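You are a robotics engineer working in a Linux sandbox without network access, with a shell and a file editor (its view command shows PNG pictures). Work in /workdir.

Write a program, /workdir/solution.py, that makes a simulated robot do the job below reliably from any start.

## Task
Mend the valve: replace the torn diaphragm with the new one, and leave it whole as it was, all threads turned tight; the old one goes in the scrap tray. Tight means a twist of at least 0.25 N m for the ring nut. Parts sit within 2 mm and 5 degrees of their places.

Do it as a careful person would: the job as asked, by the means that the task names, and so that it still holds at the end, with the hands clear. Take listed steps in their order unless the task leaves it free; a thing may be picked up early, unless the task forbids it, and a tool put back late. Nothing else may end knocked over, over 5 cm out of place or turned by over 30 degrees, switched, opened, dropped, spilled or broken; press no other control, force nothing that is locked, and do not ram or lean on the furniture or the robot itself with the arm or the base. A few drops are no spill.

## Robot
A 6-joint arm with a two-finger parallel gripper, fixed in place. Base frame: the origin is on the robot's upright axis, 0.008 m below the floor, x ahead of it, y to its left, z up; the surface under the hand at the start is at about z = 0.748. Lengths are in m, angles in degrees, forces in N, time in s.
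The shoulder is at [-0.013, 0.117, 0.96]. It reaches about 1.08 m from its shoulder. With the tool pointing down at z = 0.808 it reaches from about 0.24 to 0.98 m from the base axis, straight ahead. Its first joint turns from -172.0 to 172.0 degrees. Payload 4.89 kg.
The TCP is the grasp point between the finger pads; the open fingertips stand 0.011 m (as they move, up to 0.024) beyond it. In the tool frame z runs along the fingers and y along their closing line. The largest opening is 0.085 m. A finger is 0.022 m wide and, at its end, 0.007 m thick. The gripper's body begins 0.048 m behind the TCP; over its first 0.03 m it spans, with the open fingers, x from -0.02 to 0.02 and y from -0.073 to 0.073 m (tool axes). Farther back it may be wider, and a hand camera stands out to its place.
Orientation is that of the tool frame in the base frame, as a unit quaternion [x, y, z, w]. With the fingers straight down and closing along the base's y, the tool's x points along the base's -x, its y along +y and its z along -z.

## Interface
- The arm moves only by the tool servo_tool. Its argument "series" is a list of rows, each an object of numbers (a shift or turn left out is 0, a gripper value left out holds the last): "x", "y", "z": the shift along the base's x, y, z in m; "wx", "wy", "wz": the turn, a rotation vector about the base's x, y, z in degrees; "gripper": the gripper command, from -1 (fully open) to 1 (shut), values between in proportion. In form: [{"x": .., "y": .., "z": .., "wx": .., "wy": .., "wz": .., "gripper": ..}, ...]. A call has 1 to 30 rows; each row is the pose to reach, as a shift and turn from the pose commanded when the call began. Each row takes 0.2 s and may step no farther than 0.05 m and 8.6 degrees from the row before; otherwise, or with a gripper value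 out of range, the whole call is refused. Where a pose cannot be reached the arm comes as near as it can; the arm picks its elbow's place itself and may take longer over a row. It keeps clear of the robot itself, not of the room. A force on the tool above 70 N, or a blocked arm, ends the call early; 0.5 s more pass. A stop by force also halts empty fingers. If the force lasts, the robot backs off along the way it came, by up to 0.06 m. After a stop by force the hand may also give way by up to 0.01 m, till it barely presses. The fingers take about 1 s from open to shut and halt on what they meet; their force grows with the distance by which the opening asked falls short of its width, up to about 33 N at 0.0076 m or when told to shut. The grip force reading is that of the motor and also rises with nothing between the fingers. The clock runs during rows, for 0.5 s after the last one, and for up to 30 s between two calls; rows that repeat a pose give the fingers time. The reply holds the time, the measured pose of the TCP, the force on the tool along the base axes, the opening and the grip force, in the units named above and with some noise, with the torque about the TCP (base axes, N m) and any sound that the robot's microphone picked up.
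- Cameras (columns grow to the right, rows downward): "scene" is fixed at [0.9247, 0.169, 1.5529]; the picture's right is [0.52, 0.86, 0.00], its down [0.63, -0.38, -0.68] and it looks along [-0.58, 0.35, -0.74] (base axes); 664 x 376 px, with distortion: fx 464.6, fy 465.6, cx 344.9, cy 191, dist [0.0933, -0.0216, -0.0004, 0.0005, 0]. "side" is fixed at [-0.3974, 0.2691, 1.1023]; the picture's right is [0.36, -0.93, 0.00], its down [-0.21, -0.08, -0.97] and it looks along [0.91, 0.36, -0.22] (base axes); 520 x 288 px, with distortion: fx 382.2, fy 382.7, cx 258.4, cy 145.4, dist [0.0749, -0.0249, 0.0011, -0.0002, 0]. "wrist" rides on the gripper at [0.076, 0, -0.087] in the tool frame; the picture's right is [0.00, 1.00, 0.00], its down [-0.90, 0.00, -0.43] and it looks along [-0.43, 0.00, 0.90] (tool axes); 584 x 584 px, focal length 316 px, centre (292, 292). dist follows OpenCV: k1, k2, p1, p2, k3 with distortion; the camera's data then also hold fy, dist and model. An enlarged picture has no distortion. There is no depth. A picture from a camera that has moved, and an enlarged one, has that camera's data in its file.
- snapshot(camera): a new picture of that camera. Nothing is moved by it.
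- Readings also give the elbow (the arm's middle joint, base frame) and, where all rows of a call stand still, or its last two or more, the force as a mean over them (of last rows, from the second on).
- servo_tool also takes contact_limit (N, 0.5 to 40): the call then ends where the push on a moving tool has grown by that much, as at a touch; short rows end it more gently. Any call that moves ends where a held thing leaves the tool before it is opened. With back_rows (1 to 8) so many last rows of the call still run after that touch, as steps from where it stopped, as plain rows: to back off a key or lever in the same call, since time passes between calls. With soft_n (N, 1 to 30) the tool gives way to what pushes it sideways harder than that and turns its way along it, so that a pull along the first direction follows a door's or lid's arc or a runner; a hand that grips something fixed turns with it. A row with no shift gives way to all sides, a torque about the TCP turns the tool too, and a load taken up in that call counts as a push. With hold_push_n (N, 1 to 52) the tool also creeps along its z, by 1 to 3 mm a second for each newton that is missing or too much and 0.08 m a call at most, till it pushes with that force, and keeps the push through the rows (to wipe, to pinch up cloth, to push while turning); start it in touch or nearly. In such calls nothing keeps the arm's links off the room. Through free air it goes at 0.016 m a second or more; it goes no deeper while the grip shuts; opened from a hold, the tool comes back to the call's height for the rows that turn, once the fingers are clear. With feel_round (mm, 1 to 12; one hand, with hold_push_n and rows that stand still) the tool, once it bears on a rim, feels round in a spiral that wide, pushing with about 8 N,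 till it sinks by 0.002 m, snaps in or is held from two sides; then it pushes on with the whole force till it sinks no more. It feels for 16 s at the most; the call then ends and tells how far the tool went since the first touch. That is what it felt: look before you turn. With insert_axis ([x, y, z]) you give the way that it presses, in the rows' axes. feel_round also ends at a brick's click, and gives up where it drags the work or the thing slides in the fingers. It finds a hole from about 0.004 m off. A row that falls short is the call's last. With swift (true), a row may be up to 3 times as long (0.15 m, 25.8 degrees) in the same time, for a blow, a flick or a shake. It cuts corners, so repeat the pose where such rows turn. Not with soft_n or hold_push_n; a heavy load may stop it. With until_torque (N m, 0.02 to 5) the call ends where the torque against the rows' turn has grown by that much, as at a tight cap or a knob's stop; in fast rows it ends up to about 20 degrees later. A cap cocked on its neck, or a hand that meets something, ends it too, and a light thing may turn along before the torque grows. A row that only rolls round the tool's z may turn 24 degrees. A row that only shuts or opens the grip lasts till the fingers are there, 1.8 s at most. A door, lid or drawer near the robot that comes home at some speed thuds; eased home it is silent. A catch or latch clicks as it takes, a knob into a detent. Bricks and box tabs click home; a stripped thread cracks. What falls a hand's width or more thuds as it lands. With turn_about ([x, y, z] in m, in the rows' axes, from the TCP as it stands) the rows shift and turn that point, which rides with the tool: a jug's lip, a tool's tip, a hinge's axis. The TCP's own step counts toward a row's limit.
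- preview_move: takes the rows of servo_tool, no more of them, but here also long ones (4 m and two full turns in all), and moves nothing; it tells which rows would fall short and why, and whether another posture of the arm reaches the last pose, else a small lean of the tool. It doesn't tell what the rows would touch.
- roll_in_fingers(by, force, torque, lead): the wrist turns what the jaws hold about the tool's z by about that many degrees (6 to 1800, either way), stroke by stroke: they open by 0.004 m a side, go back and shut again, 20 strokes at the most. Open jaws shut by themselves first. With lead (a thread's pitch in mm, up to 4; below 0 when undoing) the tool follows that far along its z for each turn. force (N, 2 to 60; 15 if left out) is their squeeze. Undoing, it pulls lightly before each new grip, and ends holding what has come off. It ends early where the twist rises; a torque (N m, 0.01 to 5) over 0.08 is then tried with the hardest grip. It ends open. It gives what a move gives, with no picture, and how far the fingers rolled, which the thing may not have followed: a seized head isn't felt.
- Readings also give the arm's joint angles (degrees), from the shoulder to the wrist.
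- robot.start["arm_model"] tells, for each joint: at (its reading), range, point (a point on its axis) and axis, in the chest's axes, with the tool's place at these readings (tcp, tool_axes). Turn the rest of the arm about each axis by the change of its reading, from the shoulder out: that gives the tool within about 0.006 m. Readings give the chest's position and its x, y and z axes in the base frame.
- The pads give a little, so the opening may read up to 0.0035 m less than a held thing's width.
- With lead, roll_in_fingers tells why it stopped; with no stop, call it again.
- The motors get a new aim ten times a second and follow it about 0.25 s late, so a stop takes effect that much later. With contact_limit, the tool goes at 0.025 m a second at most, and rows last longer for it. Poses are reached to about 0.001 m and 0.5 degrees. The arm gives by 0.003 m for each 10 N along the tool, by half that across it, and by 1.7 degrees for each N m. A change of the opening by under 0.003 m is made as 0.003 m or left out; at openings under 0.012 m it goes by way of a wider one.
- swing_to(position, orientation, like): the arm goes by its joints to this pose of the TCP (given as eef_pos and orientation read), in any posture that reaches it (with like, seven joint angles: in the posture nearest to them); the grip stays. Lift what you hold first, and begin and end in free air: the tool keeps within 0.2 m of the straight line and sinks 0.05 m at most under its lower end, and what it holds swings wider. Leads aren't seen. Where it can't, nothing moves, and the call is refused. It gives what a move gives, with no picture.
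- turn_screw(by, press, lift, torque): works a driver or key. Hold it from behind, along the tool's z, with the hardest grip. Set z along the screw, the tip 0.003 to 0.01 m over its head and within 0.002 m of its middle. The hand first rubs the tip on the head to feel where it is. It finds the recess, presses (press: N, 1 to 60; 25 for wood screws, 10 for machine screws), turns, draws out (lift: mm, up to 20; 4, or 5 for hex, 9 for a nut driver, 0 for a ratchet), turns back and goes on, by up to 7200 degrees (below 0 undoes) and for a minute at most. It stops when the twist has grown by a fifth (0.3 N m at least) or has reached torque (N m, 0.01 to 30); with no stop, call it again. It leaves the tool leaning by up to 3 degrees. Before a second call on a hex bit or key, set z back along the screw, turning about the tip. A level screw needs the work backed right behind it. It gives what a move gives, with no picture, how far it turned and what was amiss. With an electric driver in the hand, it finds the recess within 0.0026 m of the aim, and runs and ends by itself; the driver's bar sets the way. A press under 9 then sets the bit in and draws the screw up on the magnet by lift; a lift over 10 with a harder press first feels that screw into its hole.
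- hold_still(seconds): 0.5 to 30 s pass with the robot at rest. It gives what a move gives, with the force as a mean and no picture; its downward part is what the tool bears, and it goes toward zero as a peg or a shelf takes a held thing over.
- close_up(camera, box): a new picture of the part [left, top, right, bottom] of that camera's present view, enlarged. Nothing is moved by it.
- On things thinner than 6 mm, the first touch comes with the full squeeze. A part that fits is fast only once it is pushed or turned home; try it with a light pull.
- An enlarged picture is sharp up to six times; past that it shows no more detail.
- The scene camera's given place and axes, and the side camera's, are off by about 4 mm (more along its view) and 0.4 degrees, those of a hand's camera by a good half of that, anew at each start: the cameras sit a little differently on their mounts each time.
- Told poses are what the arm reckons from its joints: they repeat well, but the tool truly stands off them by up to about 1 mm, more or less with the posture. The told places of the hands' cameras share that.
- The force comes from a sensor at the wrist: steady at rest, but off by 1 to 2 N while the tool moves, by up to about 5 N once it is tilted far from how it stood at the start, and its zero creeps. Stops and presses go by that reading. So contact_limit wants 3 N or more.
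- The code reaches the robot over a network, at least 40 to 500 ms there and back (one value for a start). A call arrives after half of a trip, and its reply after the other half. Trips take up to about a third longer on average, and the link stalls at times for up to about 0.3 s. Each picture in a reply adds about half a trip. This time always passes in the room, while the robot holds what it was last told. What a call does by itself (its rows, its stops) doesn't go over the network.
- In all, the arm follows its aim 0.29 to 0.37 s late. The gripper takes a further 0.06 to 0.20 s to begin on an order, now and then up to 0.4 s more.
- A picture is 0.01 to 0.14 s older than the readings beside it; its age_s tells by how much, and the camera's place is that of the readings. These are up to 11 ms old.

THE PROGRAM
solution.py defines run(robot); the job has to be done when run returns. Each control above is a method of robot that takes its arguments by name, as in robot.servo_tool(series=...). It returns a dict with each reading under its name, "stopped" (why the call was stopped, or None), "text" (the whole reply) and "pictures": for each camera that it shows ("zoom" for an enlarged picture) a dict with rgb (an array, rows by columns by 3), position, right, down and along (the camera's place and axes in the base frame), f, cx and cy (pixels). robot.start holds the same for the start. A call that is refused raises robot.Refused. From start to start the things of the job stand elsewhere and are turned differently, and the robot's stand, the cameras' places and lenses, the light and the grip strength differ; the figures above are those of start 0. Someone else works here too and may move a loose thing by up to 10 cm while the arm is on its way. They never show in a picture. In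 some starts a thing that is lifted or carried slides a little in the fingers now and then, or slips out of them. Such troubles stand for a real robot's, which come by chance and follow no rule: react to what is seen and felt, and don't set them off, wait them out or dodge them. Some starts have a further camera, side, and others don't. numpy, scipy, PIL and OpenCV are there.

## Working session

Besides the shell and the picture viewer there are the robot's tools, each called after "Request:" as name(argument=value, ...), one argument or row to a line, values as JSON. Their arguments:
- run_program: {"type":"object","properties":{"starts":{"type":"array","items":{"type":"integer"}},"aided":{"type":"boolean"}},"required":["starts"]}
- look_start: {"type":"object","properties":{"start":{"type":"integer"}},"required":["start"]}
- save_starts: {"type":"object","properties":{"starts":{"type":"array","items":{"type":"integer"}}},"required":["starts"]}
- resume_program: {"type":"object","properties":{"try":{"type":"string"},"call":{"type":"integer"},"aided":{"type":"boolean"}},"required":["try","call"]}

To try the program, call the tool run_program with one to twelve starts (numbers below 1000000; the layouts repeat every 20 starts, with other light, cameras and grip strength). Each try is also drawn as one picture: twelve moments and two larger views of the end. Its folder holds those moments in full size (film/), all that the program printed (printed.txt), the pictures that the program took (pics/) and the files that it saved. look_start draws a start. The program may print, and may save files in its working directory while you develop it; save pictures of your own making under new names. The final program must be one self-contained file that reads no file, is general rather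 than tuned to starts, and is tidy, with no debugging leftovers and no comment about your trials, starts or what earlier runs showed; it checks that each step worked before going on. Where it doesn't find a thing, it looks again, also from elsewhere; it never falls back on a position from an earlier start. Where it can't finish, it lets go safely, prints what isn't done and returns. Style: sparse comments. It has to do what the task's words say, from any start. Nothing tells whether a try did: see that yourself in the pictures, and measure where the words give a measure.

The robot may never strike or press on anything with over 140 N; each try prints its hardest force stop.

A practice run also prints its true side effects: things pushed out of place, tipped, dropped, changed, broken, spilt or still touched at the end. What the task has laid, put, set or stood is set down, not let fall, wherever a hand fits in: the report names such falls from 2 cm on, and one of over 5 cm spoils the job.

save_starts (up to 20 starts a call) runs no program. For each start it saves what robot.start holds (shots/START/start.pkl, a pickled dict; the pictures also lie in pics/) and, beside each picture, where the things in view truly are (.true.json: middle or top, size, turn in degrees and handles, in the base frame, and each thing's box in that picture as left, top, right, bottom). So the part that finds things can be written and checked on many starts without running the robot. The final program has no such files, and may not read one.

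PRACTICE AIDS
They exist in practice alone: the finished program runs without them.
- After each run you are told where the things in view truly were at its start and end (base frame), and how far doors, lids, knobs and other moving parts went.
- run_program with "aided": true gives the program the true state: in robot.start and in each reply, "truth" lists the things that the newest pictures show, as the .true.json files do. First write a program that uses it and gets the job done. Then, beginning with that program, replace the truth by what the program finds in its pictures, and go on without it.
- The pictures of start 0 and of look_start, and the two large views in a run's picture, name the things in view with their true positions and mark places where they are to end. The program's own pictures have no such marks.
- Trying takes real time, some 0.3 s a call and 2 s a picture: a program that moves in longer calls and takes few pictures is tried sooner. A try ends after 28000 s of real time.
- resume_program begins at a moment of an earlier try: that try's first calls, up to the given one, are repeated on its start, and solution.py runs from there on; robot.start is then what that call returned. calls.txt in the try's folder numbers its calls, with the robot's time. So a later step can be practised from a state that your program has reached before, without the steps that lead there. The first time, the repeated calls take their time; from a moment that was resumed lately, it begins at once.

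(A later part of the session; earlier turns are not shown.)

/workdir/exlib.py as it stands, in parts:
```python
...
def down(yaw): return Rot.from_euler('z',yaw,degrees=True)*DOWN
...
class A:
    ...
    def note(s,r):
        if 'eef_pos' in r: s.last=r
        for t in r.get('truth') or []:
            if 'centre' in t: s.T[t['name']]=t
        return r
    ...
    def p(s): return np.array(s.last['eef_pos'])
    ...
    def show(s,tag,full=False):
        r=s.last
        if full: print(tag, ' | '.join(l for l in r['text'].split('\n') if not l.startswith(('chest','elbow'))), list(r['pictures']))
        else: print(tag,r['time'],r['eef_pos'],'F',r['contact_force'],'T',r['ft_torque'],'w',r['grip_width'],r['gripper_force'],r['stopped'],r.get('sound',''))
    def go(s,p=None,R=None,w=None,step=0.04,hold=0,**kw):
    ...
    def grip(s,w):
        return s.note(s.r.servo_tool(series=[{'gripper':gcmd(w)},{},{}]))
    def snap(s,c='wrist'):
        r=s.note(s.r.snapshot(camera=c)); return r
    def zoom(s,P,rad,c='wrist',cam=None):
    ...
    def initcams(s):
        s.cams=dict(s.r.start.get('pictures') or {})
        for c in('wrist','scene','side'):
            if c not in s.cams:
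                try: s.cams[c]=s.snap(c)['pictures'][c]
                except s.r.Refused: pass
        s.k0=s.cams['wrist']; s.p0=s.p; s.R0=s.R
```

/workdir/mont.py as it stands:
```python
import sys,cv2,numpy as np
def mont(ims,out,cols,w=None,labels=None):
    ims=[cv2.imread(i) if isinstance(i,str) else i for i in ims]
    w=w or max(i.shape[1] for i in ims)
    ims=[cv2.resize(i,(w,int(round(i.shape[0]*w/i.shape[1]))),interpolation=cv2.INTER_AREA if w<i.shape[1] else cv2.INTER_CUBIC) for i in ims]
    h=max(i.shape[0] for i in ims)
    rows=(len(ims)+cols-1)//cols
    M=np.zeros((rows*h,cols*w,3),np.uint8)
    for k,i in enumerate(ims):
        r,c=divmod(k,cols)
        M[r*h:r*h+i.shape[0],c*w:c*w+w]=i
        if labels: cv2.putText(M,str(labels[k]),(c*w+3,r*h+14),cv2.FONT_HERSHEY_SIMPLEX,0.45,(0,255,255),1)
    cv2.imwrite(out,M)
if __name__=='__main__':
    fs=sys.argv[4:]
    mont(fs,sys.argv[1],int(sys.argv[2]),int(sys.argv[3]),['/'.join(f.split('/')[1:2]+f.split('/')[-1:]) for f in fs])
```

View /workdir/tmp/m.png

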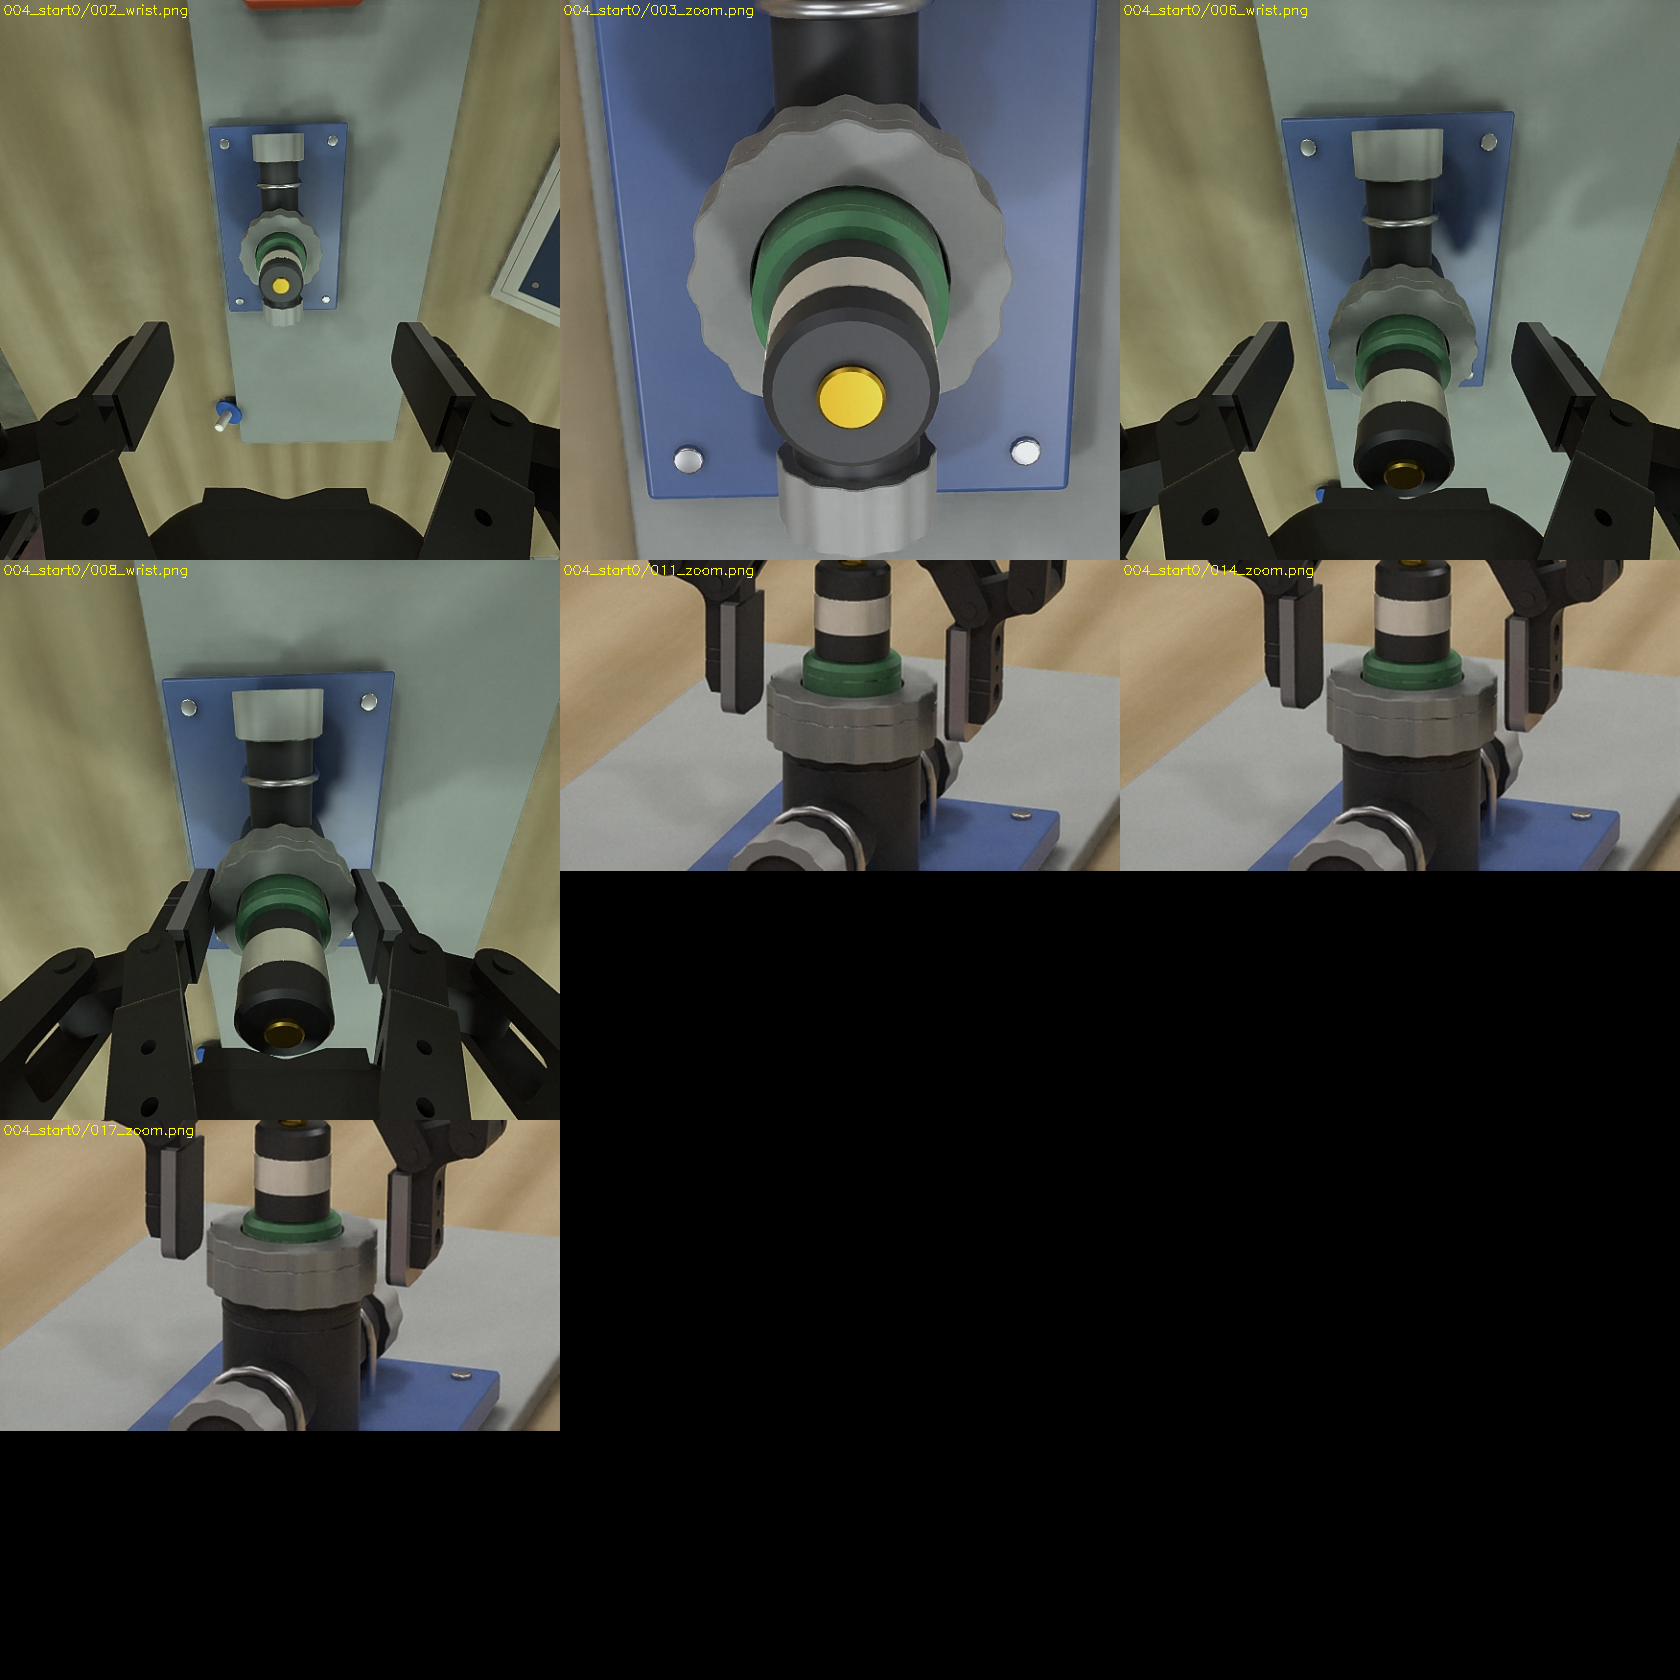

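```bash
cd /workdir; cat > ex1.py <<'EOF'
def run(robot):
    a=A(robot); a.note(robot.hold_still(seconds=0.5)); a.initcams()
    nut=a.T['ring nut']; c=np.array(nut['centre']); top=a.T['valve bonnet']['foot_top_z'][1]
    for i in range(3):
        a.note(robot.roll_in_fingers(by=-360,force=30,torque=1.5,lead=-2.3)); a.show('roll',1)
        a.zoom(c,0.05,'side'); print(a.T['ring nut'],a.T['valve bonnet'])
        if a.last['gripper_force']>5: break
    else: return
    a.go(a.p+[0,0,0.07],contact_limit=8); a.show('lift',1)
    a.snap(); a.zoom(c,0.07,'side')
    a.go(None,down(0)); 
    a.go([0.58,0.63,0.90]); a.go([0.58,0.63,0.80]); a.go([0.58,0.63,0.77],contact_limit=4); a.show('set',1)
    a.grip(0.075); a.go([0.58,0.63,0.92]); a.snap(); a.zoom([0.58,0.63,0.77],0.04)
    a.go([c[0],c[1],0.92]); a.snap(); a.zoom(c,0.04)
    a.go([c[0],c[1],top-0.008],w=0.05); a.grip(0); a.show('bonnet',1)
    a.go(a.p+[0,0,0.07],contact_limit=15); a.show('lift',1); a.snap(); a.zoom(c+[0,0,0.03],0.07,'side')
    a.go([0.66,0.63,a.p[2]]); a.go([0.66,0.63,0.83]); a.go([0.66,0.63,0.79],contact_limit=4); a.show('set',1)
    a.grip(0.06); a.go([0.66,0.63,0.92]); a.zoom([0.66,0.63,0.78],0.05)
    a.go([c[0],c[1],0.90],w=0.085); a.snap(); a.zoom(c-[0,0,0.01],0.035); a.zoom(c,0.04,'side')
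    a.go([c[0]+0.075,c[1],0.90],w=0.085); a.zoom(c-[0,0,0.01],0.035)
    print(a.T)
EOF
cat exlib.py ex1.py > solution.py
```

```text
(no output)
```

Request:
resume_program(
  try="004_start0",
  call=12,
  aided=true,
)

```text
start 0: the program ran to its end; ended at 182 s after 37 calls; force stops 0; side effects: none; picture: runs/005_start0/film.png
truly, at the start (base frame, m): diaphragm middle [0.659, 0.49, 0.766], turned 24.0 degrees; valve bonnet middle [0.428, 0.557, 0.846], turned 2.0 degrees; ring nut middle [0.428, 0.557, 0.823], turned 2.0 degrees; scrap tray top [0.229, 0.57, 0.762], turned 2.0 degrees; sprinkler valve body middle [0.428, 0.557, 0.79], turned 2.0 degrees; scrap tray middle [0.229, 0.57, 0.767], turned 2.0 degrees; valve repair board middle [0.427, 0.596, 0.753], turned 2.0 degrees
truly, at the end (base frame, m): diaphragm middle [0.659, 0.49, 0.766], turned 24.0 degrees; valve spring middle [0.428, 0.557, 0.826], turned 2.0 degrees; valve bonnet middle [0.649, 0.628, 0.788], turned -1.0 degrees; ring nut middle [0.572, 0.629, 0.767], turned -142.0 degrees; torn diaphragm middle [0.428, 0.557, 0.825], turned 2.0 degrees; scrap tray top [0.229, 0.57, 0.762], turned 2.0 degrees; sprinkler valve body middle [0.428, 0.557, 0.79], turned 2.0 degrees; valve repair board middle [0.427, 0.596, 0.753], turned 2.0 degrees; scrap tray middle [0.229, 0.57, 0.767], turned 2.0 degrees; valve leaflet middle [0.303, 0.884, 0.881], turned -7.0 degrees
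 [1.0, 0.8, 2.0] | mean force: [0.59, 0.6, 1.19] | ft_torque: [-0.09, 0.15, 0.0] | grip_width: 0.024 | gripper_force: 32.7 | joint angles: [45.2, 31.7, 0.0, 90.9, 122.7, 90.4, -171.8] | joints allow a turn about the tool's z of: [340.0, 0.0] []
lift time: 160.9 | eef_pos: [0.4267, 0.5568, 0.938] | orientation: [0.948, 0.317, 0.003, 0.004] | contact_force: [0.8, 0.7, -1.0] | ft_torque: [-0.09, 0.15, -0.01] | grip_width: 0.024 | gripper_force: 32.1 | joint angles: [45.2, 27.3, 0.0, 86.5, 113.9, 90.5, -171.8] | joints allow a turn about the tool's z of: [340.0, 0.0] []
set time: 169.9 | eef_pos: [0.6484, 0.6285, 0.8108] | orientation: [0.957, 0.291, 0.006, 0.011] | contact_force: [-0.1, 0.6, 0.5] | ft_torque: [-0.06, -0.03, -0.02] | grip_width: 0.024 | gripper_force: 33.3 | joint angles: [38.4, 61.7, 0.0, 44.4, 106.3, 91.5, -175.5] | joints allow a turn about the tool's z of: [350.0, 0.0] | stopped in row 3: the force on the tool changed by as much as was asked; the commanded pose now lies on the row's line, as far along as the tool got []
{'diaphragm': {'name': 'diaphragm', 'centre': [0.659, 0.49, 0.766], 'size': [0.035, 0.035, 0.026], 'yaw': 24.0, 'tilt': 21, 'foot_top_z': [0.746, 0.787]}, 'valve bonnet': {'name': 'valve bonnet', 'centre': [0.649, 0.628, 0.788], 'size': [0.044, 0.044, 0.06], 'yaw': -1.0, 'tilt': 0, 'foot_top_z': [0.758, 0.818]}, 'ring nut': {'name': 'ring nut', 'centre': [0.572, 0.629, 0.767], 'size': [0.055, 0.055, 0.019], 'yaw': -142.0, 'tilt': 0, 'foot_top_z': [0.758, 0.776]}, 'sprinkler valve body': {'name': 'sprinkler valve body', 'centre': [0.428, 0.557, 0.79], 'size': [0.159, 0.103, 0.064], 'yaw': 2.0, 'tilt': 0, 'foot_top_z': [0.758, 0.822]}, 'valve repair board': {'name': 'valve repair board', 'centre': [0.427, 0.596, 0.753], 'size': [0.569, 0.196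, 0.01], 'yaw': 2.0, 'tilt': 0, 'foot_top_z': [0.748, 0.758]}, 'scrap tray': {'name': 'scrap tray', 'centre': [0.229, 0.57, 0.767], 'size': [0.105, 0.083, 0.019], 'yaw': 2.0, 'tilt': 0, 'foot_top_z': [0.758, 0.776]}, 'valve leaflet': {'name': 'valve leaflet', 'centre': [0.303, 0.884, 0.881], 'size': [0.42, 0.193, 0.265], 'yaw': -7.0, 'tilt': 0, 'foot_top_z': [0.748, 1.014]}, 'valve spring': {'name': 'valve spring', 'centre': [0.428, 0.557, 0.826], 'size': [0.02, 0.02, 0.021], 'yaw': 2.0, 'tilt': 0, 'foot_top_z': [0.816, 0.836]}, 'torn diaphragm': {'name': 'torn diaphragm', 'centre': [0.428, 0.557, 0.825], 'size': [0.035, 0.035, 0.026], 'yaw': 2.0, 'tilt': 0, 'foot_top_z': [0.812, 0.838]}}
```

```bash
cd /workdir; head -c 2500 runs/005_start0/printed.txt;  ls runs/005_start0/pics; python3 mont.py tmp/m.png 4 480 $(ls runs/005_start0/pics/*.png | tail -14)
```

```text
roll time: 130.2 | eef_pos: [0.4282, 0.5562, 0.8503] | orientation: [0.984, 0.178, -0.001, -0.004] | contact_force: [0.2, 0.6, -0.4] | ft_torque: [-0.08, 0.04, -0.01] | grip_width: 0.0549 | gripper_force: 32.3 | joint angles: [44.7, 32.9, 0.0, 92.0, 125.1, 89.6, -155.7] | fingers rolled: -200.0 | strokes: 2 | stopped: it has come off its thread and is still held []
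{'name': 'ring nut', 'centre': [0.429, 0.556, 0.836], 'size': [0.055, 0.055, 0.019], 'yaw': -158.0, 'tilt': 1, 'foot_top_z': [0.826, 0.846]} {'name': 'valve bonnet', 'centre': [0.428, 0.557, 0.846], 'size': [0.044, 0.044, 0.06], 'yaw': 2.0, 'tilt': 0, 'foot_top_z': [0.816, 0.876]}
lift time: 134.3 | eef_pos: [0.4278, 0.5558, 0.9203] | orientation: [0.984, 0.178, -0.001, -0.004] | contact_force: [0.5, 0.3, -0.2] | ft_torque: [-0.03, 0.09, 0.0] | grip_width: 0.0549 | gripper_force: 32.8 | joint angles: [44.8, 28.1, 0.0, 88.1, 116.4, 89.6, -155.7] | joints allow a turn about the tool's z of: [330.0, -20.0] []
set time: 144.4 | eef_pos: [0.5716, 0.629, 0.7809] | orientation: [0.948, 0.317, 0.001, 0.004] | contact_force: [0.3, 0.5, -0.3] | ft_torque: [-0.04, 0.04, -0.01] | grip_width: 0.0549 | gripper_force: 32.4 | joint angles: [41.5, 55.5, 0.0, 61.3, 116.8, 90.5, -175.5] | out of reach, approached as far as the arm can: row 3 (row 3: joint 6 at its end (1 is at the shoulder); short by 0.01 m and 1.0 degrees) | joints allow a turn about the tool's z of: [350.0, 0.0] | stopped in row 3: the force on the tool changed by as much as was asked; the commanded pose now lies on the row's line, as far along as the tool got []
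bonnet time: 157.0 | eef_pos: [0.4274, 0.557, 0.8687] | orientation: [0.948, 0.317, 0.003, 0.003] | contact_force: [1.0, 0.8, 2.0] | mean force: [0.59, 0.6, 1.19] | ft_torque: [-0.09, 0.15, 0.0] | grip_width: 0.024 | gripper_force: 32.7 | joint angles: [45.2, 31.7, 0.0, 90.9, 122.7, 90.4, -171.8] | joints allow a turn about the tool's z of: [340.0, 0.0] []
lift time: 160.9 | eef_pos: [0.4267, 0.5568, 0.938] | orientation: [0.948, 0.317, 0.003, 0.004] | contact_force: [0.8, 0.7, -1.0] | ft_torque: [-0.09, 0.15, -0.01] | grip_width: 0.024 | gripper_force: 32.1 | joint angles: [45.2, 27.3, 0.0, 86.5, 113.9, 90.5, -171.8] | joints allow a turn about the tool's z of: [340.0, 0.0] []
set time: 169.9 | eef_pos: [0.6484, 0.6285, 0.8108] | orientation: [0.957, 0.291, 0.006, 0.011] | contact_force: [-0.1, 0.6, 0.5] | ft_torque: [-0.06, -0.03, -0.02] | grip_width: 0.024 | gripper_force: 33.3 | joi019_wrist.json
019_wrist.png
020_scene.json
020_scene.png
021_side.json
021_side.png
024_zoom.json
024_zoom.png
026_wrist.json
026_wrist.png
027_zoom.json
027_zoom.png
036_wrist.json
036_wrist.png
037_zoom.json
037_zoom.png
039_wrist.json
039_wrist.png
040_zoom.json
040_zoom.png
045_wrist.json
045_wrist.png
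046_zoom.json
046_zoom.png
054_zoom.json
054_zoom.png
056_wrist.json
056_wrist.png
057_zoom.json
057_zoom.png
058_zoom.json
058_zoom.png
060_zoom.json
060_zoom.png
```

View /workdir/tmp/m.png

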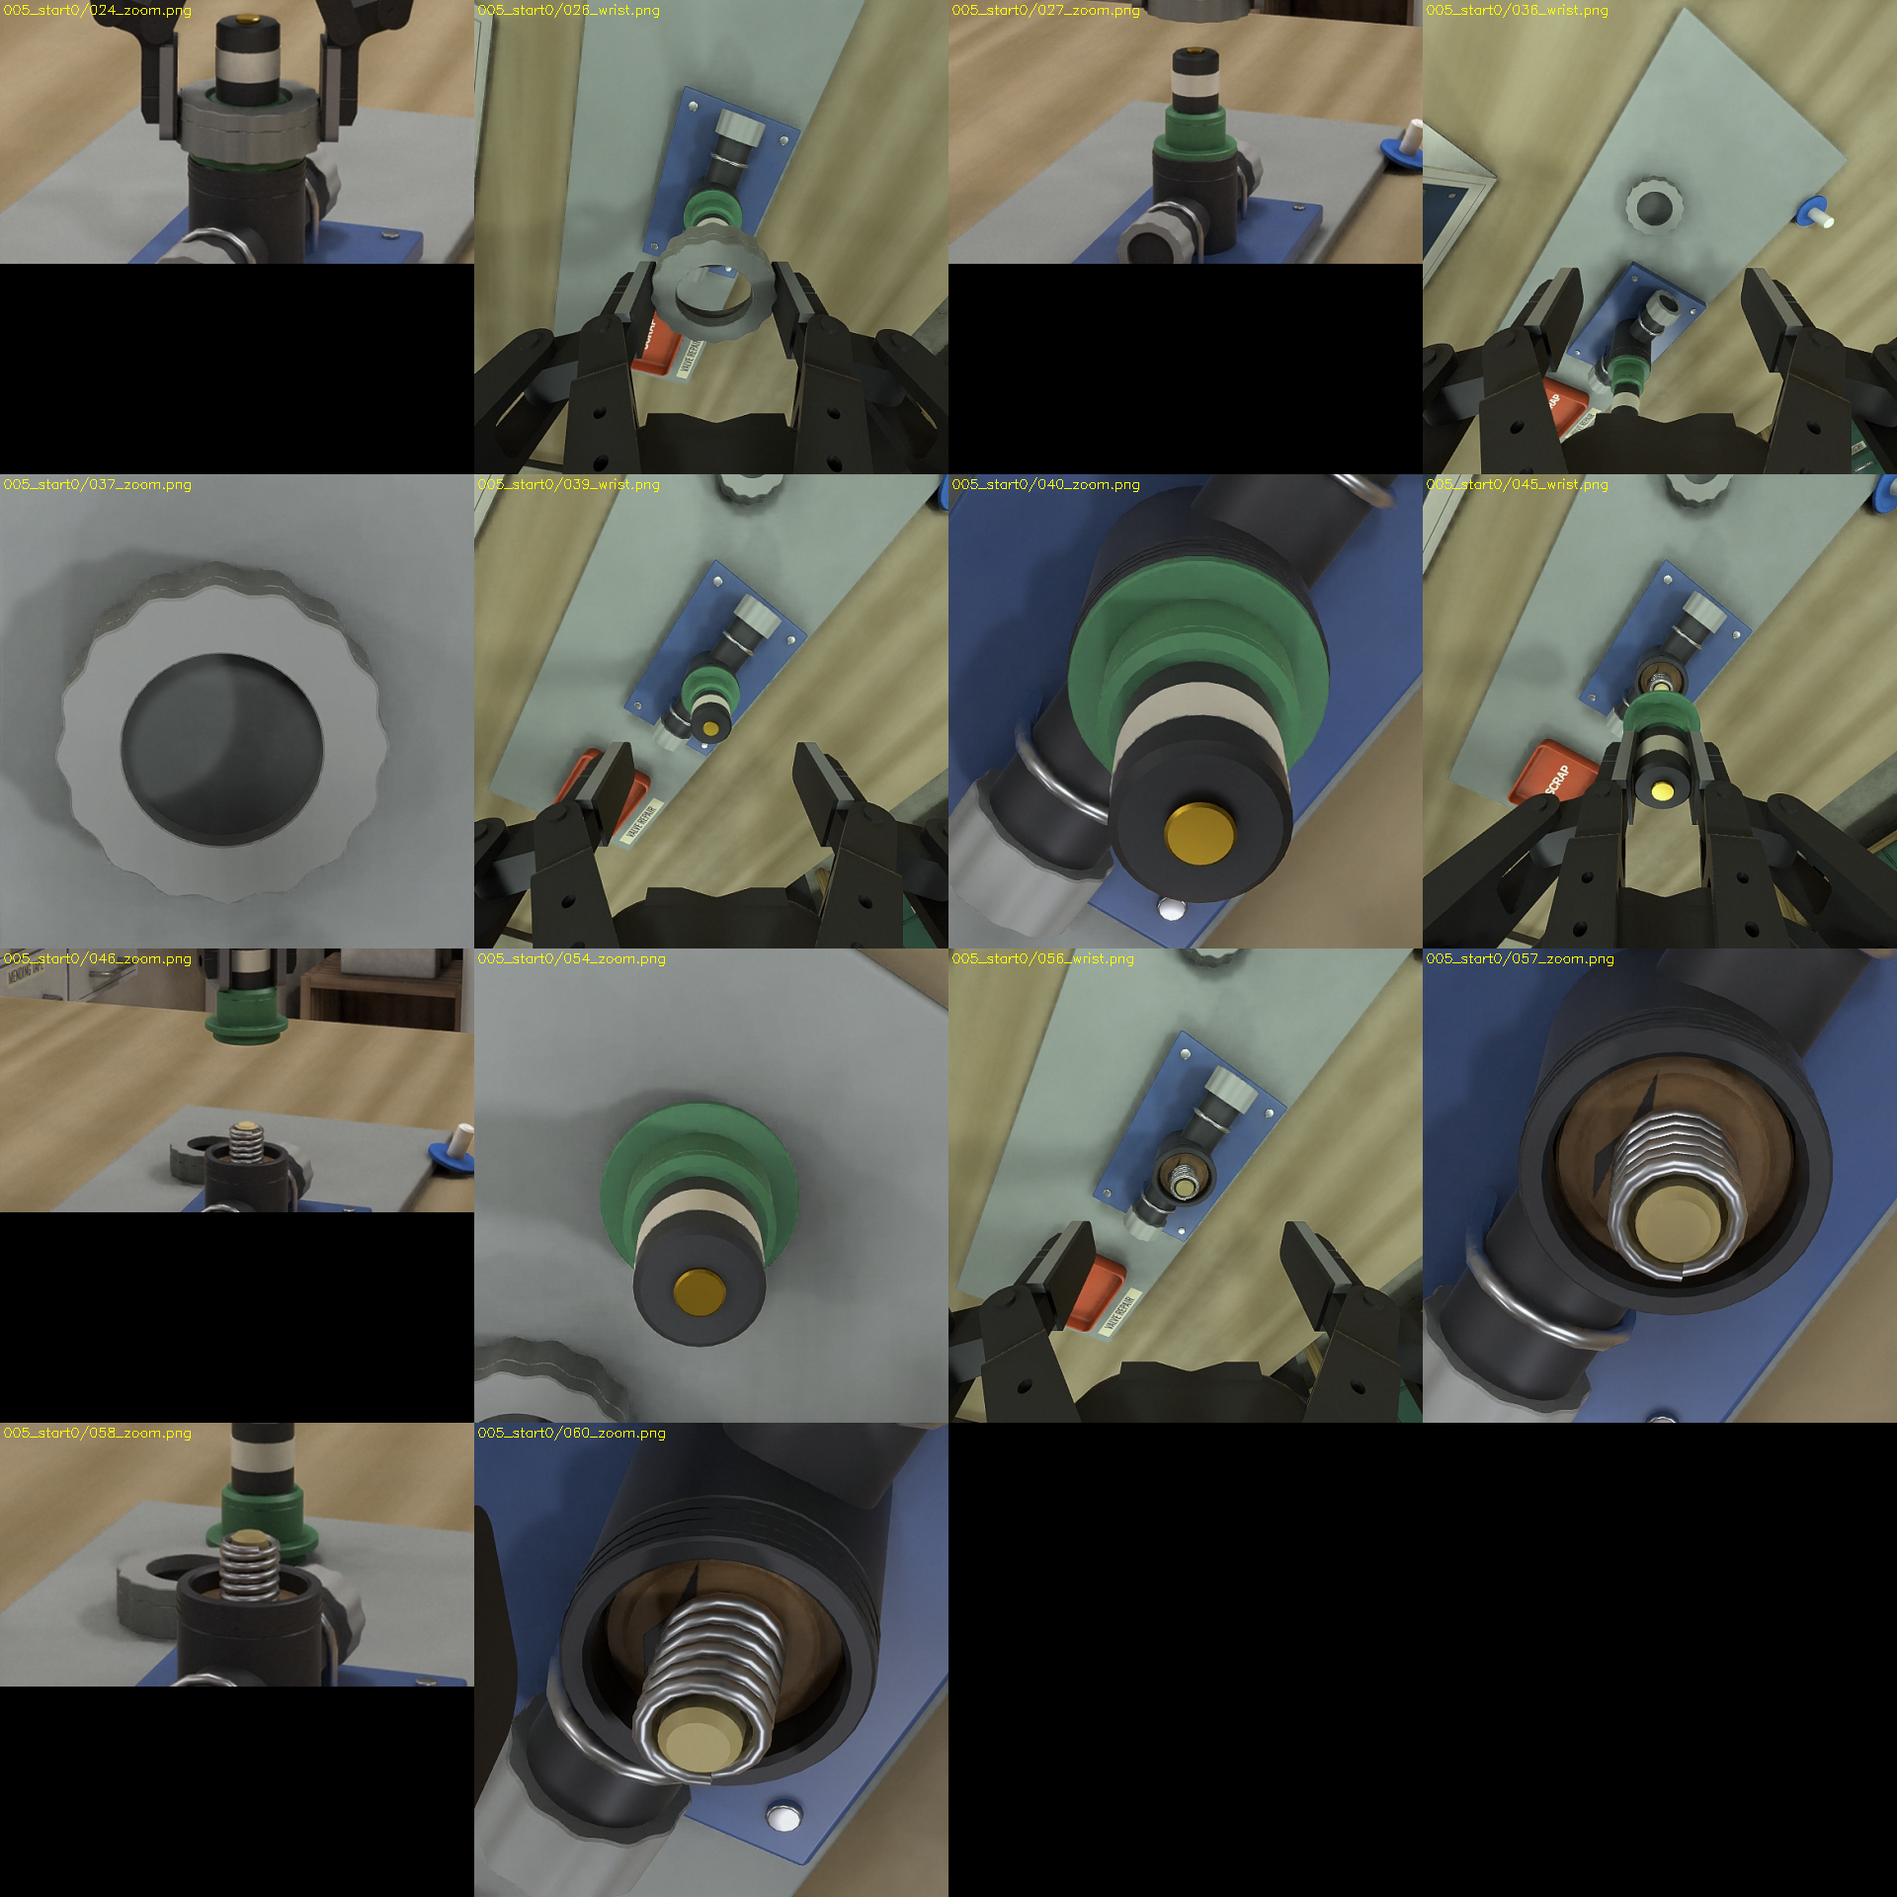

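```bash
cd /workdir; mkdir -p keep; cp -r runs/005_start0/pics keep/r5; cp -r runs/004_start0/pics keep/r4; cat > ex1.py <<'EOF'
def run(robot):
    a=A(robot); a.initcams(); D=[]
    def keep(tag,r):
        for k,p in r['pictures'].items():
            p=dict(p); p['png']=cv2.imencode('.png',p.pop('rgb')[:,:,::-1])[1]
            D.append(dict(tag=tag,pic=p,pos=a.last['eef_pos'],ori=a.last['orientation'],w=a.last['grip_width'],j=a.last['joint angles'],truth=dict(a.T)))
    full=lambda tag: keep(tag,a.note(robot.close_up(camera='wrist',box=[0,0,584,584])))
    nut=a.T['ring nut']; c=np.array(nut['centre']); top=a.T['valve bonnet']['foot_top_z'][1]
    keep('scene',robot.close_up(camera='scene',box=[0,0,664,376]))
    keep('scenez',a.zoom(c,0.1,'scene'))
    a.go([c[0],c[1]-0.08,1.02],down(0),hold=2); full('over0'); keep('over0s',a.snap())
    a.go([c[0],c[1]-0.08,1.02],down(90),hold=2); full('over90')
    G=np.array([c[0],c[1],top])
    for yaw,tilt,d in [(90,0,0.05),(170,0,0.04),(45,0,0.11),(45,25,0.05),(45,-20,0.04),(0,0,0.03),(-70,0,0.05)]:
        R=down(yaw)*Rot.from_euler('y',-tilt,degrees=True)
        a.go(G-R.apply([0,0,d]),R,hold=2); a.show('view',1)
        keep('cal',a.zoom(G-[0,0,0.03],0.048))
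    a.go(G+[0,0,0.05],down(0),hold=2); a.show('fine')
    for i in range(3):
        a.go(G+[0,0,0.05],down(0),hold=1); a.show('fine')
    for dx in (0.0003,0.0003,-0.0003,-0.0003):
        a.note(robot.servo_tool(series=[{'x':dx}]*2)); a.show('dx')
    t=np.array(a.T['scrap tray']['centre'])
    a.go([t[0],t[1],0.93],down(0),hold=2); full('tray')
    d=np.array(a.T['diaphragm']['centre']); az=np.degrees(np.arctan2(d[1],d[0]-0.06))
    for yaw in (az-40,az+40):
        R=Rot.from_rotvec(np.array([np.sin(np.radians(az)),-np.cos(np.radians(az)),0])*(30 if np.hypot(d[0]-.06,d[1])>0.88 else 0),degrees=True)*down(yaw)
        p=d-R.apply([0,0,0.16]); p[2]=max(p[2],0.92)
        a.go(p,R,hold=2); a.show('dia',1); keep('dia',a.zoom(d,0.04))
    full('diafull')
    print(robot.preview_move(series=[{'x':0.3,'y':0.3}]))
    for w in (0.055,0.024,0.011,0.0):
        a.grip(w); a.show('grip'); 
        if w: full('fingers')
    pickle.dump(D,open('data.pkl','wb'))
EOF
cat exlib.py ex1.py > solution.py
```

```text
(no output)
```

Request:
run_program(
  starts=[0,2,3,6,7,9,11,12,13,14,15,17],
  aided=true,
)

```text
start 0: the program ran to its end; ended at 63 s after 44 calls; force stops 0; side effects: none; picture: runs/006_start0/film.png
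truly, at the start (base frame, m): diaphragm middle [0.659, 0.49, 0.766], turned 24.0 degrees; valve bonnet middle [0.428, 0.557, 0.846], turned 2.0 degrees; ring nut middle [0.428, 0.557, 0.823], turned 2.0 degrees; scrap tray top [0.229, 0.57, 0.762], turned 2.0 degrees; sprinkler valve body middle [0.428, 0.557, 0.79], turned 2.0 degrees; scrap tray middle [0.229, 0.57, 0.767], turned 2.0 degrees; valve repair board middle [0.427, 0.596, 0.753], turned 2.0 degrees
truly, at the end (base frame, m): diaphragm middle [0.659, 0.49, 0.766], turned 24.0 degrees; valve bonnet middle [0.428, 0.557, 0.846], turned 2.0 degrees; ring nut middle [0.428, 0.557, 0.823], turned 2.0 degrees; scrap tray top [0.229, 0.57, 0.762], turned 2.0 degrees; sprinkler valve body middle [0.428, 0.557, 0.79], turned 2.0 degrees; valve repair board middle [0.427, 0.596, 0.753], turned 2.0 degrees
, 0.05, -0.01] w 0.0852 0.1 None 
dx 41.8 [0.4279, 0.5569, 0.9261] F [0.4, 0.4, -0.6] T [-0.05, 0.07, -0.01] w 0.0852 0.0 None 
dx 43.1 [0.4279, 0.5569, 0.926] F [0.4, 0.5, -0.1] T [-0.06, 0.07, -0.02] w 0.0852 0.1 None 
dia time: 49.3 | eef_pos: [0.6591, 0.4901, 0.926] | orientation: [0.009, 1.0, 0.0, 0.001] | contact_force: [0.8, 1.0, 0.3] | mean force: [0.69, 0.57, -0.11] | ft_torque: [-0.13, 0.13, -0.01] | grip_width: 0.0852 | gripper_force: 0.0 | joint angles: [29.4, 42.1, 0.0, 63.8, 105.9, 90.1, 30.4] | joints allow a turn about the tool's z of: [140.0, -200.0] []
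dia time: 53.3 | eef_pos: [0.6588, 0.4902, 0.9261] | orientation: [-0.637, 0.771, 0.001, 0.001] | contact_force: [0.7, 0.5, 0.0] | mean force: [0.92, 0.42, -0.09] | ft_torque: [-0.06, 0.11, 0.0] | grip_width: 0.0852 | gripper_force: 0.0 | joint angles: [29.3, 42.1, 0.0, 63.8, 106.0, 89.9, -49.9] | joints allow a turn about the tool's z of: [220.0, -120.0] []
{'stopped': None, 'text': 'would fall short: row 1 (row 1: joint 3 at its end (1 is at the shoulder); short by 0.296 m and 0.0 degrees; no clear posture reaches the last pose from here)', 'would fall short': 'row 1 (row 1: joint 3 at its end (1 is at the shoulder); short by 0.296 m and 0.0 degrees; no clear posture reaches the last pose from here)', 'truth': [{'name': 'diaphragm', 'centre': [0.659, 0.49, 0.766], 'size': [0.035, 0.035, 0.026], 'yaw': 24.0, 'tilt': 21, 'foot_top_z': [0.746, 0.787]}, {'name': 'valve bonnet', 'centre': [0.428, 0.557, 0.846], 'size': [0.044, 0.044, 0.06], 'yaw': 2.0, 'tilt': 0, 'foot_top_z': [0.816, 0.876]}, {'name': 'ring nut', 'centre': [0.428, 0.557, 0.823], 'size': [0.055, 0.055, 0.019], 'yaw': 2.0, 'tilt': 0, 'foot_top_z': [0.814, 0.832]}, {'name': 'scrap tray', 'top': [0.229, 0.57, 0.762], 'size': [0.096, 0.074], 'yaw': 2.0}, {'name': 'sprinkler valve body', 'centre': [0.428, 0.557, 0.79], 'size': [0.159, 0.103, 0.064], 'yaw': 2.0, 'tilt': 0, 'foot_top_z': [0.758, 0.822]}, {'name': 'valve repair board', 'centre': [0.427, 0.596, 0.753], 'size': [0.569, 0.196, 0.01], 'yaw': 2.0, 'tilt': 0, 'foot_top_z': [0.748, 0.758]}], 'pictures': {}}
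grip 56.2 [0.6588, 0.4903, 0.9261] F [0.6, 0.5, -0.1] T [-0.07, 0.11, 0.0] w 0.0552 0.0 None 
grip 58.5 [0.6588, 0.4902, 0.9261] F [0.9, 0.4, 0.1] T [-0.04, 0.15, 0.0] w 0.0243 0.1 None 
grip 60.6 [0.6588, 0.4903, 0.9261] F [0.8, 0.6, 0.0] T [-0.08, 0.14, -0.01] w 0.0111 0.1 None 
grip 63.0 [0.6588, 0.4903, 0.9261] F [0.7, 0.5, -0.2] T [-0.07, 0.13, 0.0] w 0.0 24.0 None

start 2: the program ran to its end; ended at 62 s after 44 calls; force stops 0; side effects: none; picture: runs/006_start2/film.png
truly, at the start (base frame, m): diaphragm middle [0.77, 0.659, 0.752], turned -179.0 degrees; valve bonnet middle [0.478, 0.701, 0.836], turned 5.0 degrees; ring nut middle [0.478, 0.701, 0.811], turned 5.0 degrees; scrap tray top [0.269, 0.703, 0.745], turned 5.0 degrees; scrap tray middle [0.269, 0.703, 0.751], turned 5.0 degrees; sprinkler valve body middle [0.478, 0.701, 0.775], turned 5.0 degrees
truly, at the end (base frame, m): diaphragm middle [0.77, 0.659, 0.752], turned -179.0 degrees; valve bonnet middle [0.478, 0.701, 0.836], turned 5.0 degrees; ring nut middle [0.478, 0.701, 0.811], turned 5.0 degrees; scrap tray top [0.269, 0.703, 0.745], turned 5.0 degrees; sprinkler valve body middle [0.478, 0.701, 0.775], turned 5.0 degrees; valve repair board middle [0.475, 0.739, 0.736], turned 5.0 degrees
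 0.0, 0.0] w 0.085 0.1 None 
dx 40.5 [0.4788, 0.7012, 0.9193] F [-0.2, 0.5, 0.0] T [-0.09, -0.02, 0.0] w 0.085 0.1 None 
dx 41.8 [0.4788, 0.7012, 0.9193] F [0.1, 0.6, -0.3] T [-0.09, 0.01, 0.01] w 0.085 0.1 None 
dia time: 48.1 | eef_pos: [0.7118, 0.604, 0.9201] | orientation: [-0.024, 0.966, 0.172, 0.192] | contact_force: [0.8, 2.0, -0.7] | mean force: [1.31, 2.06, -0.46] | ft_torque: [-0.23, 0.04, 0.0] | grip_width: 0.085 | gripper_force: 0.0 | joint angles: [32.7, 47.7, 0.0, 67.4, 144.5, 84.8, 31.3] | joints allow a turn about the tool's z of: [140.0, -200.0] []
dia time: 51.9 | eef_pos: [0.7109, 0.6047, 0.9195] | orientation: [-0.64, 0.723, 0.004, 0.261] | contact_force: [1.1, 2.4, 0.2] | mean force: [1.01, 2.22, -0.35] | ft_torque: [-0.31, 0.13, -0.02] | grip_width: 0.085 | gripper_force: 0.0 | joint angles: [32.9, 47.6, 0.0, 67.7, 145.2, 85.2, -48.9] | joints allow a turn about the tool's z of: [220.0, -120.0] []
{'stopped': None, 'text': 'would fall short: row 1 (row 1: joint 3 at its end (1 is at the shoulder); short by 0.287 m and 0.0 degrees; no clear posture reaches the last pose from here)', 'would fall short': 'row 1 (row 1: joint 3 at its end (1 is at the shoulder); short by 0.287 m and 0.0 degrees; no clear posture reaches the last pose from here)', 'truth': [{'name': 'diaphragm', 'centre': [0.77, 0.659, 0.752], 'size': [0.038, 0.038, 0.028], 'yaw': -179.0, 'tilt': 29, 'foot_top_z': [0.73, 0.774]}, {'name': 'valve bonnet', 'centre': [0.478, 0.701, 0.836], 'size': [0.047, 0.047, 0.065], 'yaw': 5.0, 'tilt': 0, 'foot_top_z': [0.804, 0.869]}, {'name': 'ring nut', 'centre': [0.478, 0.701, 0.811], 'size': [0.059, 0.059, 0.02], 'yaw': 5.0, 'tilt': 0, 'foot_top_z': [0.801, 0.821]}, {'name': 'scrap tray', 'top': [0.269, 0.703, 0.745], 'size': [0.096, 0.076], 'yaw':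 5.0}, {'name': 'sprinkler valve body', 'centre': [0.478, 0.701, 0.775], 'size': [0.171, 0.111, 0.07], 'yaw': 5.0, 'tilt': 0, 'foot_top_z': [0.741, 0.81]}, {'name': 'valve repair board', 'centre': [0.475, 0.739, 0.736], 'size': [0.595, 0.19, 0.01], 'yaw': 5.0, 'tilt': 0, 'foot_top_z': [0.731, 0.741]}], 'pictures': {}}
grip 54.8 [0.7109, 0.6047, 0.9195] F [0.8, 2.4, -0.2] T [-0.3, 0.06, -0.04] w 0.0554 0.0 None 
grip 57.2 [0.7109, 0.6047, 0.9195] F [1.3, 2.4, -0.4] T [-0.28, 0.11, -0.01] w 0.0246 0.1 None 
grip 59.4 [0.7109, 0.6047, 0.9195] F [1.0, 2.2, 0.3] T [-0.28, 0.12, -0.02] w 0.0113 0.0 None 
grip 61.6 [0.7109, 0.6047, 0.9195] F [1.1, 2.1, -0.1] T [-0.26, 0.1, -0.01] w 0.0 31.6 None

start 3: the program ran to its end; ended at 62 s after 44 calls; force stops 0; side effects: none; picture: runs/006_start3/film.png
truly, at the start (base frame, m): diaphragm middle [0.779, 0.649, 0.757], turned -117.0 degrees; valve bonnet middle [0.622, 0.632, 0.844], turned -1.0 degrees; ring nut middle [0.622, 0.632, 0.818], turned -1.0 degrees; scrap tray top [0.423, 0.653, 0.746], turned -1.0 degrees
truly, at the end (base frame, m): diaphragm middle [0.779, 0.649, 0.757], turned -117.0 degrees; valve bonnet middle [0.622, 0.632, 0.844], turned -1.0 degrees; ring nut middle [0.622, 0.632, 0.818], turned -1.0 degrees; scrap tray top [0.423, 0.653, 0.746], turned -1.0 degrees; sprinkler valve body middle [0.622, 0.632, 0.779], turned -1.0 degrees; valve repair board middle [0.623, 0.669, 0.737], turned -1.0 degrees; scrap tray middle [0.423, 0.653, 0.753], turned -1.0 degrees; valve leaflet middle [0.691, 0.956, 0.865], turned 7.0 degrees
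 | contact_force: [-2.6, 0.8, 2.3] | mean force: [-1.84, 1.04, 2.45] | ft_torque: [-0.22, -0.21, -0.18] | grip_width: 0.0851 | gripper_force: 0.0 | joint angles: [32.1, 47.5, 0.0, 67.5, 144.7, 85.2, 31.4] | joints allow a turn about the tool's z of: [140.0, -200.0] []
dia time: 52.3 | eef_pos: [0.7194, 0.5952, 0.9195] | orientation: [-0.637, 0.727, 0.005, 0.258] | contact_force: [-2.6, 0.5, 2.4] | mean force: [-2.55, 0.58, 2.63] | ft_torque: [-0.19, -0.21, -0.16] | grip_width: 0.0851 | gripper_force: 0.1 | joint angles: [32.0, 47.6, 0.0, 67.5, 144.6, 84.8, -49.1] | joints allow a turn about the tool's z of: [220.0, -120.0] []
{'stopped': None, 'text': 'would fall short: row 1 (row 1: joint 3 at its end (1 is at the shoulder); short by 0.287 m and 0.0 degrees; no clear posture reaches the last pose from here)', 'would fall short': 'row 1 (row 1: joint 3 at its end (1 is at the shoulder); short by 0.287 m and 0.0 degrees; no clear posture reaches the last pose from here)', 'truth': [{'name': 'diaphragm', 'centre': [0.779, 0.649, 0.757], 'size': [0.041, 0.041, 0.03], 'yaw': -117.0, 'tilt': 0, 'foot_top_z': [0.742, 0.772]}, {'name': 'valve bonnet', 'centre': [0.622, 0.632, 0.844], 'size': [0.051, 0.051, 0.07], 'yaw': -1.0, 'tilt': 0, 'foot_top_z': [0.809, 0.879]}, {'name': 'ring nut', 'centre': [0.622, 0.632, 0.818], 'size': [0.064, 0.064, 0.022], 'yaw': -1.0, 'tilt': 0, 'foot_top_z': [0.807, 0.828]}, {'name': 'scrap tray', 'top': [0.423, 0.653, 0.746], 'size': [0.098, 0.08], 'yaw': -1.0}, {'name': 'sprinkler valve body', 'centre': [0.622, 0.632, 0.779], 'size': [0.183, 0.119, 0.074], 'yaw': -1.0, 'tilt': 0, 'foot_top_z': [0.742, 0.816]}, {'name': 'valve repair board', 'centre': [0.623, 0.669, 0.737], 'size': [0.569, 0.186, 0.009], 'yaw': -1.0, 'tilt': 0, 'foot_top_z': [0.733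, 0.742]}, {'name': 'scrap tray', 'centre': [0.423, 0.653, 0.753], 'size': [0.108, 0.089, 0.021], 'yaw': -1.0, 'tilt': 0, 'foot_top_z': [0.742, 0.763]}, {'name': 'valve leaflet', 'centre': [0.691, 0.956, 0.865], 'size': [0.42, 0.193, 0.265], 'yaw': 7.0, 'tilt': 0, 'foot_top_z': [0.733, 0.998]}], 'pictures': {}}
grip 55.2 [0.7194, 0.5952, 0.9194] F [-2.4, 0.5, 2.5] T [-0.18, -0.18, -0.16] w 0.0552 0.1 None 
grip 57.4 [0.7194, 0.5952, 0.9194] F [-2.5, 0.6, 2.6] T [-0.2, -0.19, -0.17] w 0.0244 0.0 None 
grip 59.7 [0.7194, 0.5952, 0.9194] F [-2.5, 0.4, 2.7] T [-0.19, -0.18, -0.16] w 0.0112 0.0 None 
grip 61.7 [0.7194, 0.5952, 0.9194] F [-2.8, 0.8, 2.5] T [-0.23, -0.22, -0.19] w 0.0 19.6 None

start 6: the program ran to its end; ended at 68 s after 44 calls; force stops 0; side effects: none; picture: runs/006_start6/film.png
truly, at the start (base frame, m): diaphragm middle [0.573, 0.469, 0.745], turned -41.0 degrees; valve bonnet middle [0.395, 0.564, 0.836], turned 6.0 degrees; ring nut middle [0.395, 0.564, 0.811], turned 6.0 degrees; scrap tray top [0.174, 0.56, 0.744], turned 6.0 degrees; sprinkler valve body middle [0.395, 0.564, 0.775], turned 6.0 degrees; valve repair board middle [0.391, 0.603, 0.735], turned 6.0 degrees; scrap tray middle [0.174, 0.56, 0.75], turned 6.0 degrees
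truly, at the end (base frame, m): diaphragm middle [0.573, 0.469, 0.745], turned -41.0 degrees; valve bonnet middle [0.395, 0.564, 0.836], turned 6.0 degrees; ring nut middle [0.395, 0.564, 0.811], turned 6.0 degrees; scrap tray top [0.174, 0.56, 0.744], turned 6.0 degrees; sprinkler valve body middle [0.395, 0.564, 0.775], turned 6.0 degrees; valve repair board middle [0.391, 0.603, 0.735], turned 6.0 degrees; scrap tray middle [0.174, 0.56, 0.75], turned 6.0 degrees
0.3952, 0.5644, 0.9182] F [0.4, 0.1, 0.0] T [0.0, 0.07, -0.02] w 0.0852 0.0 None 
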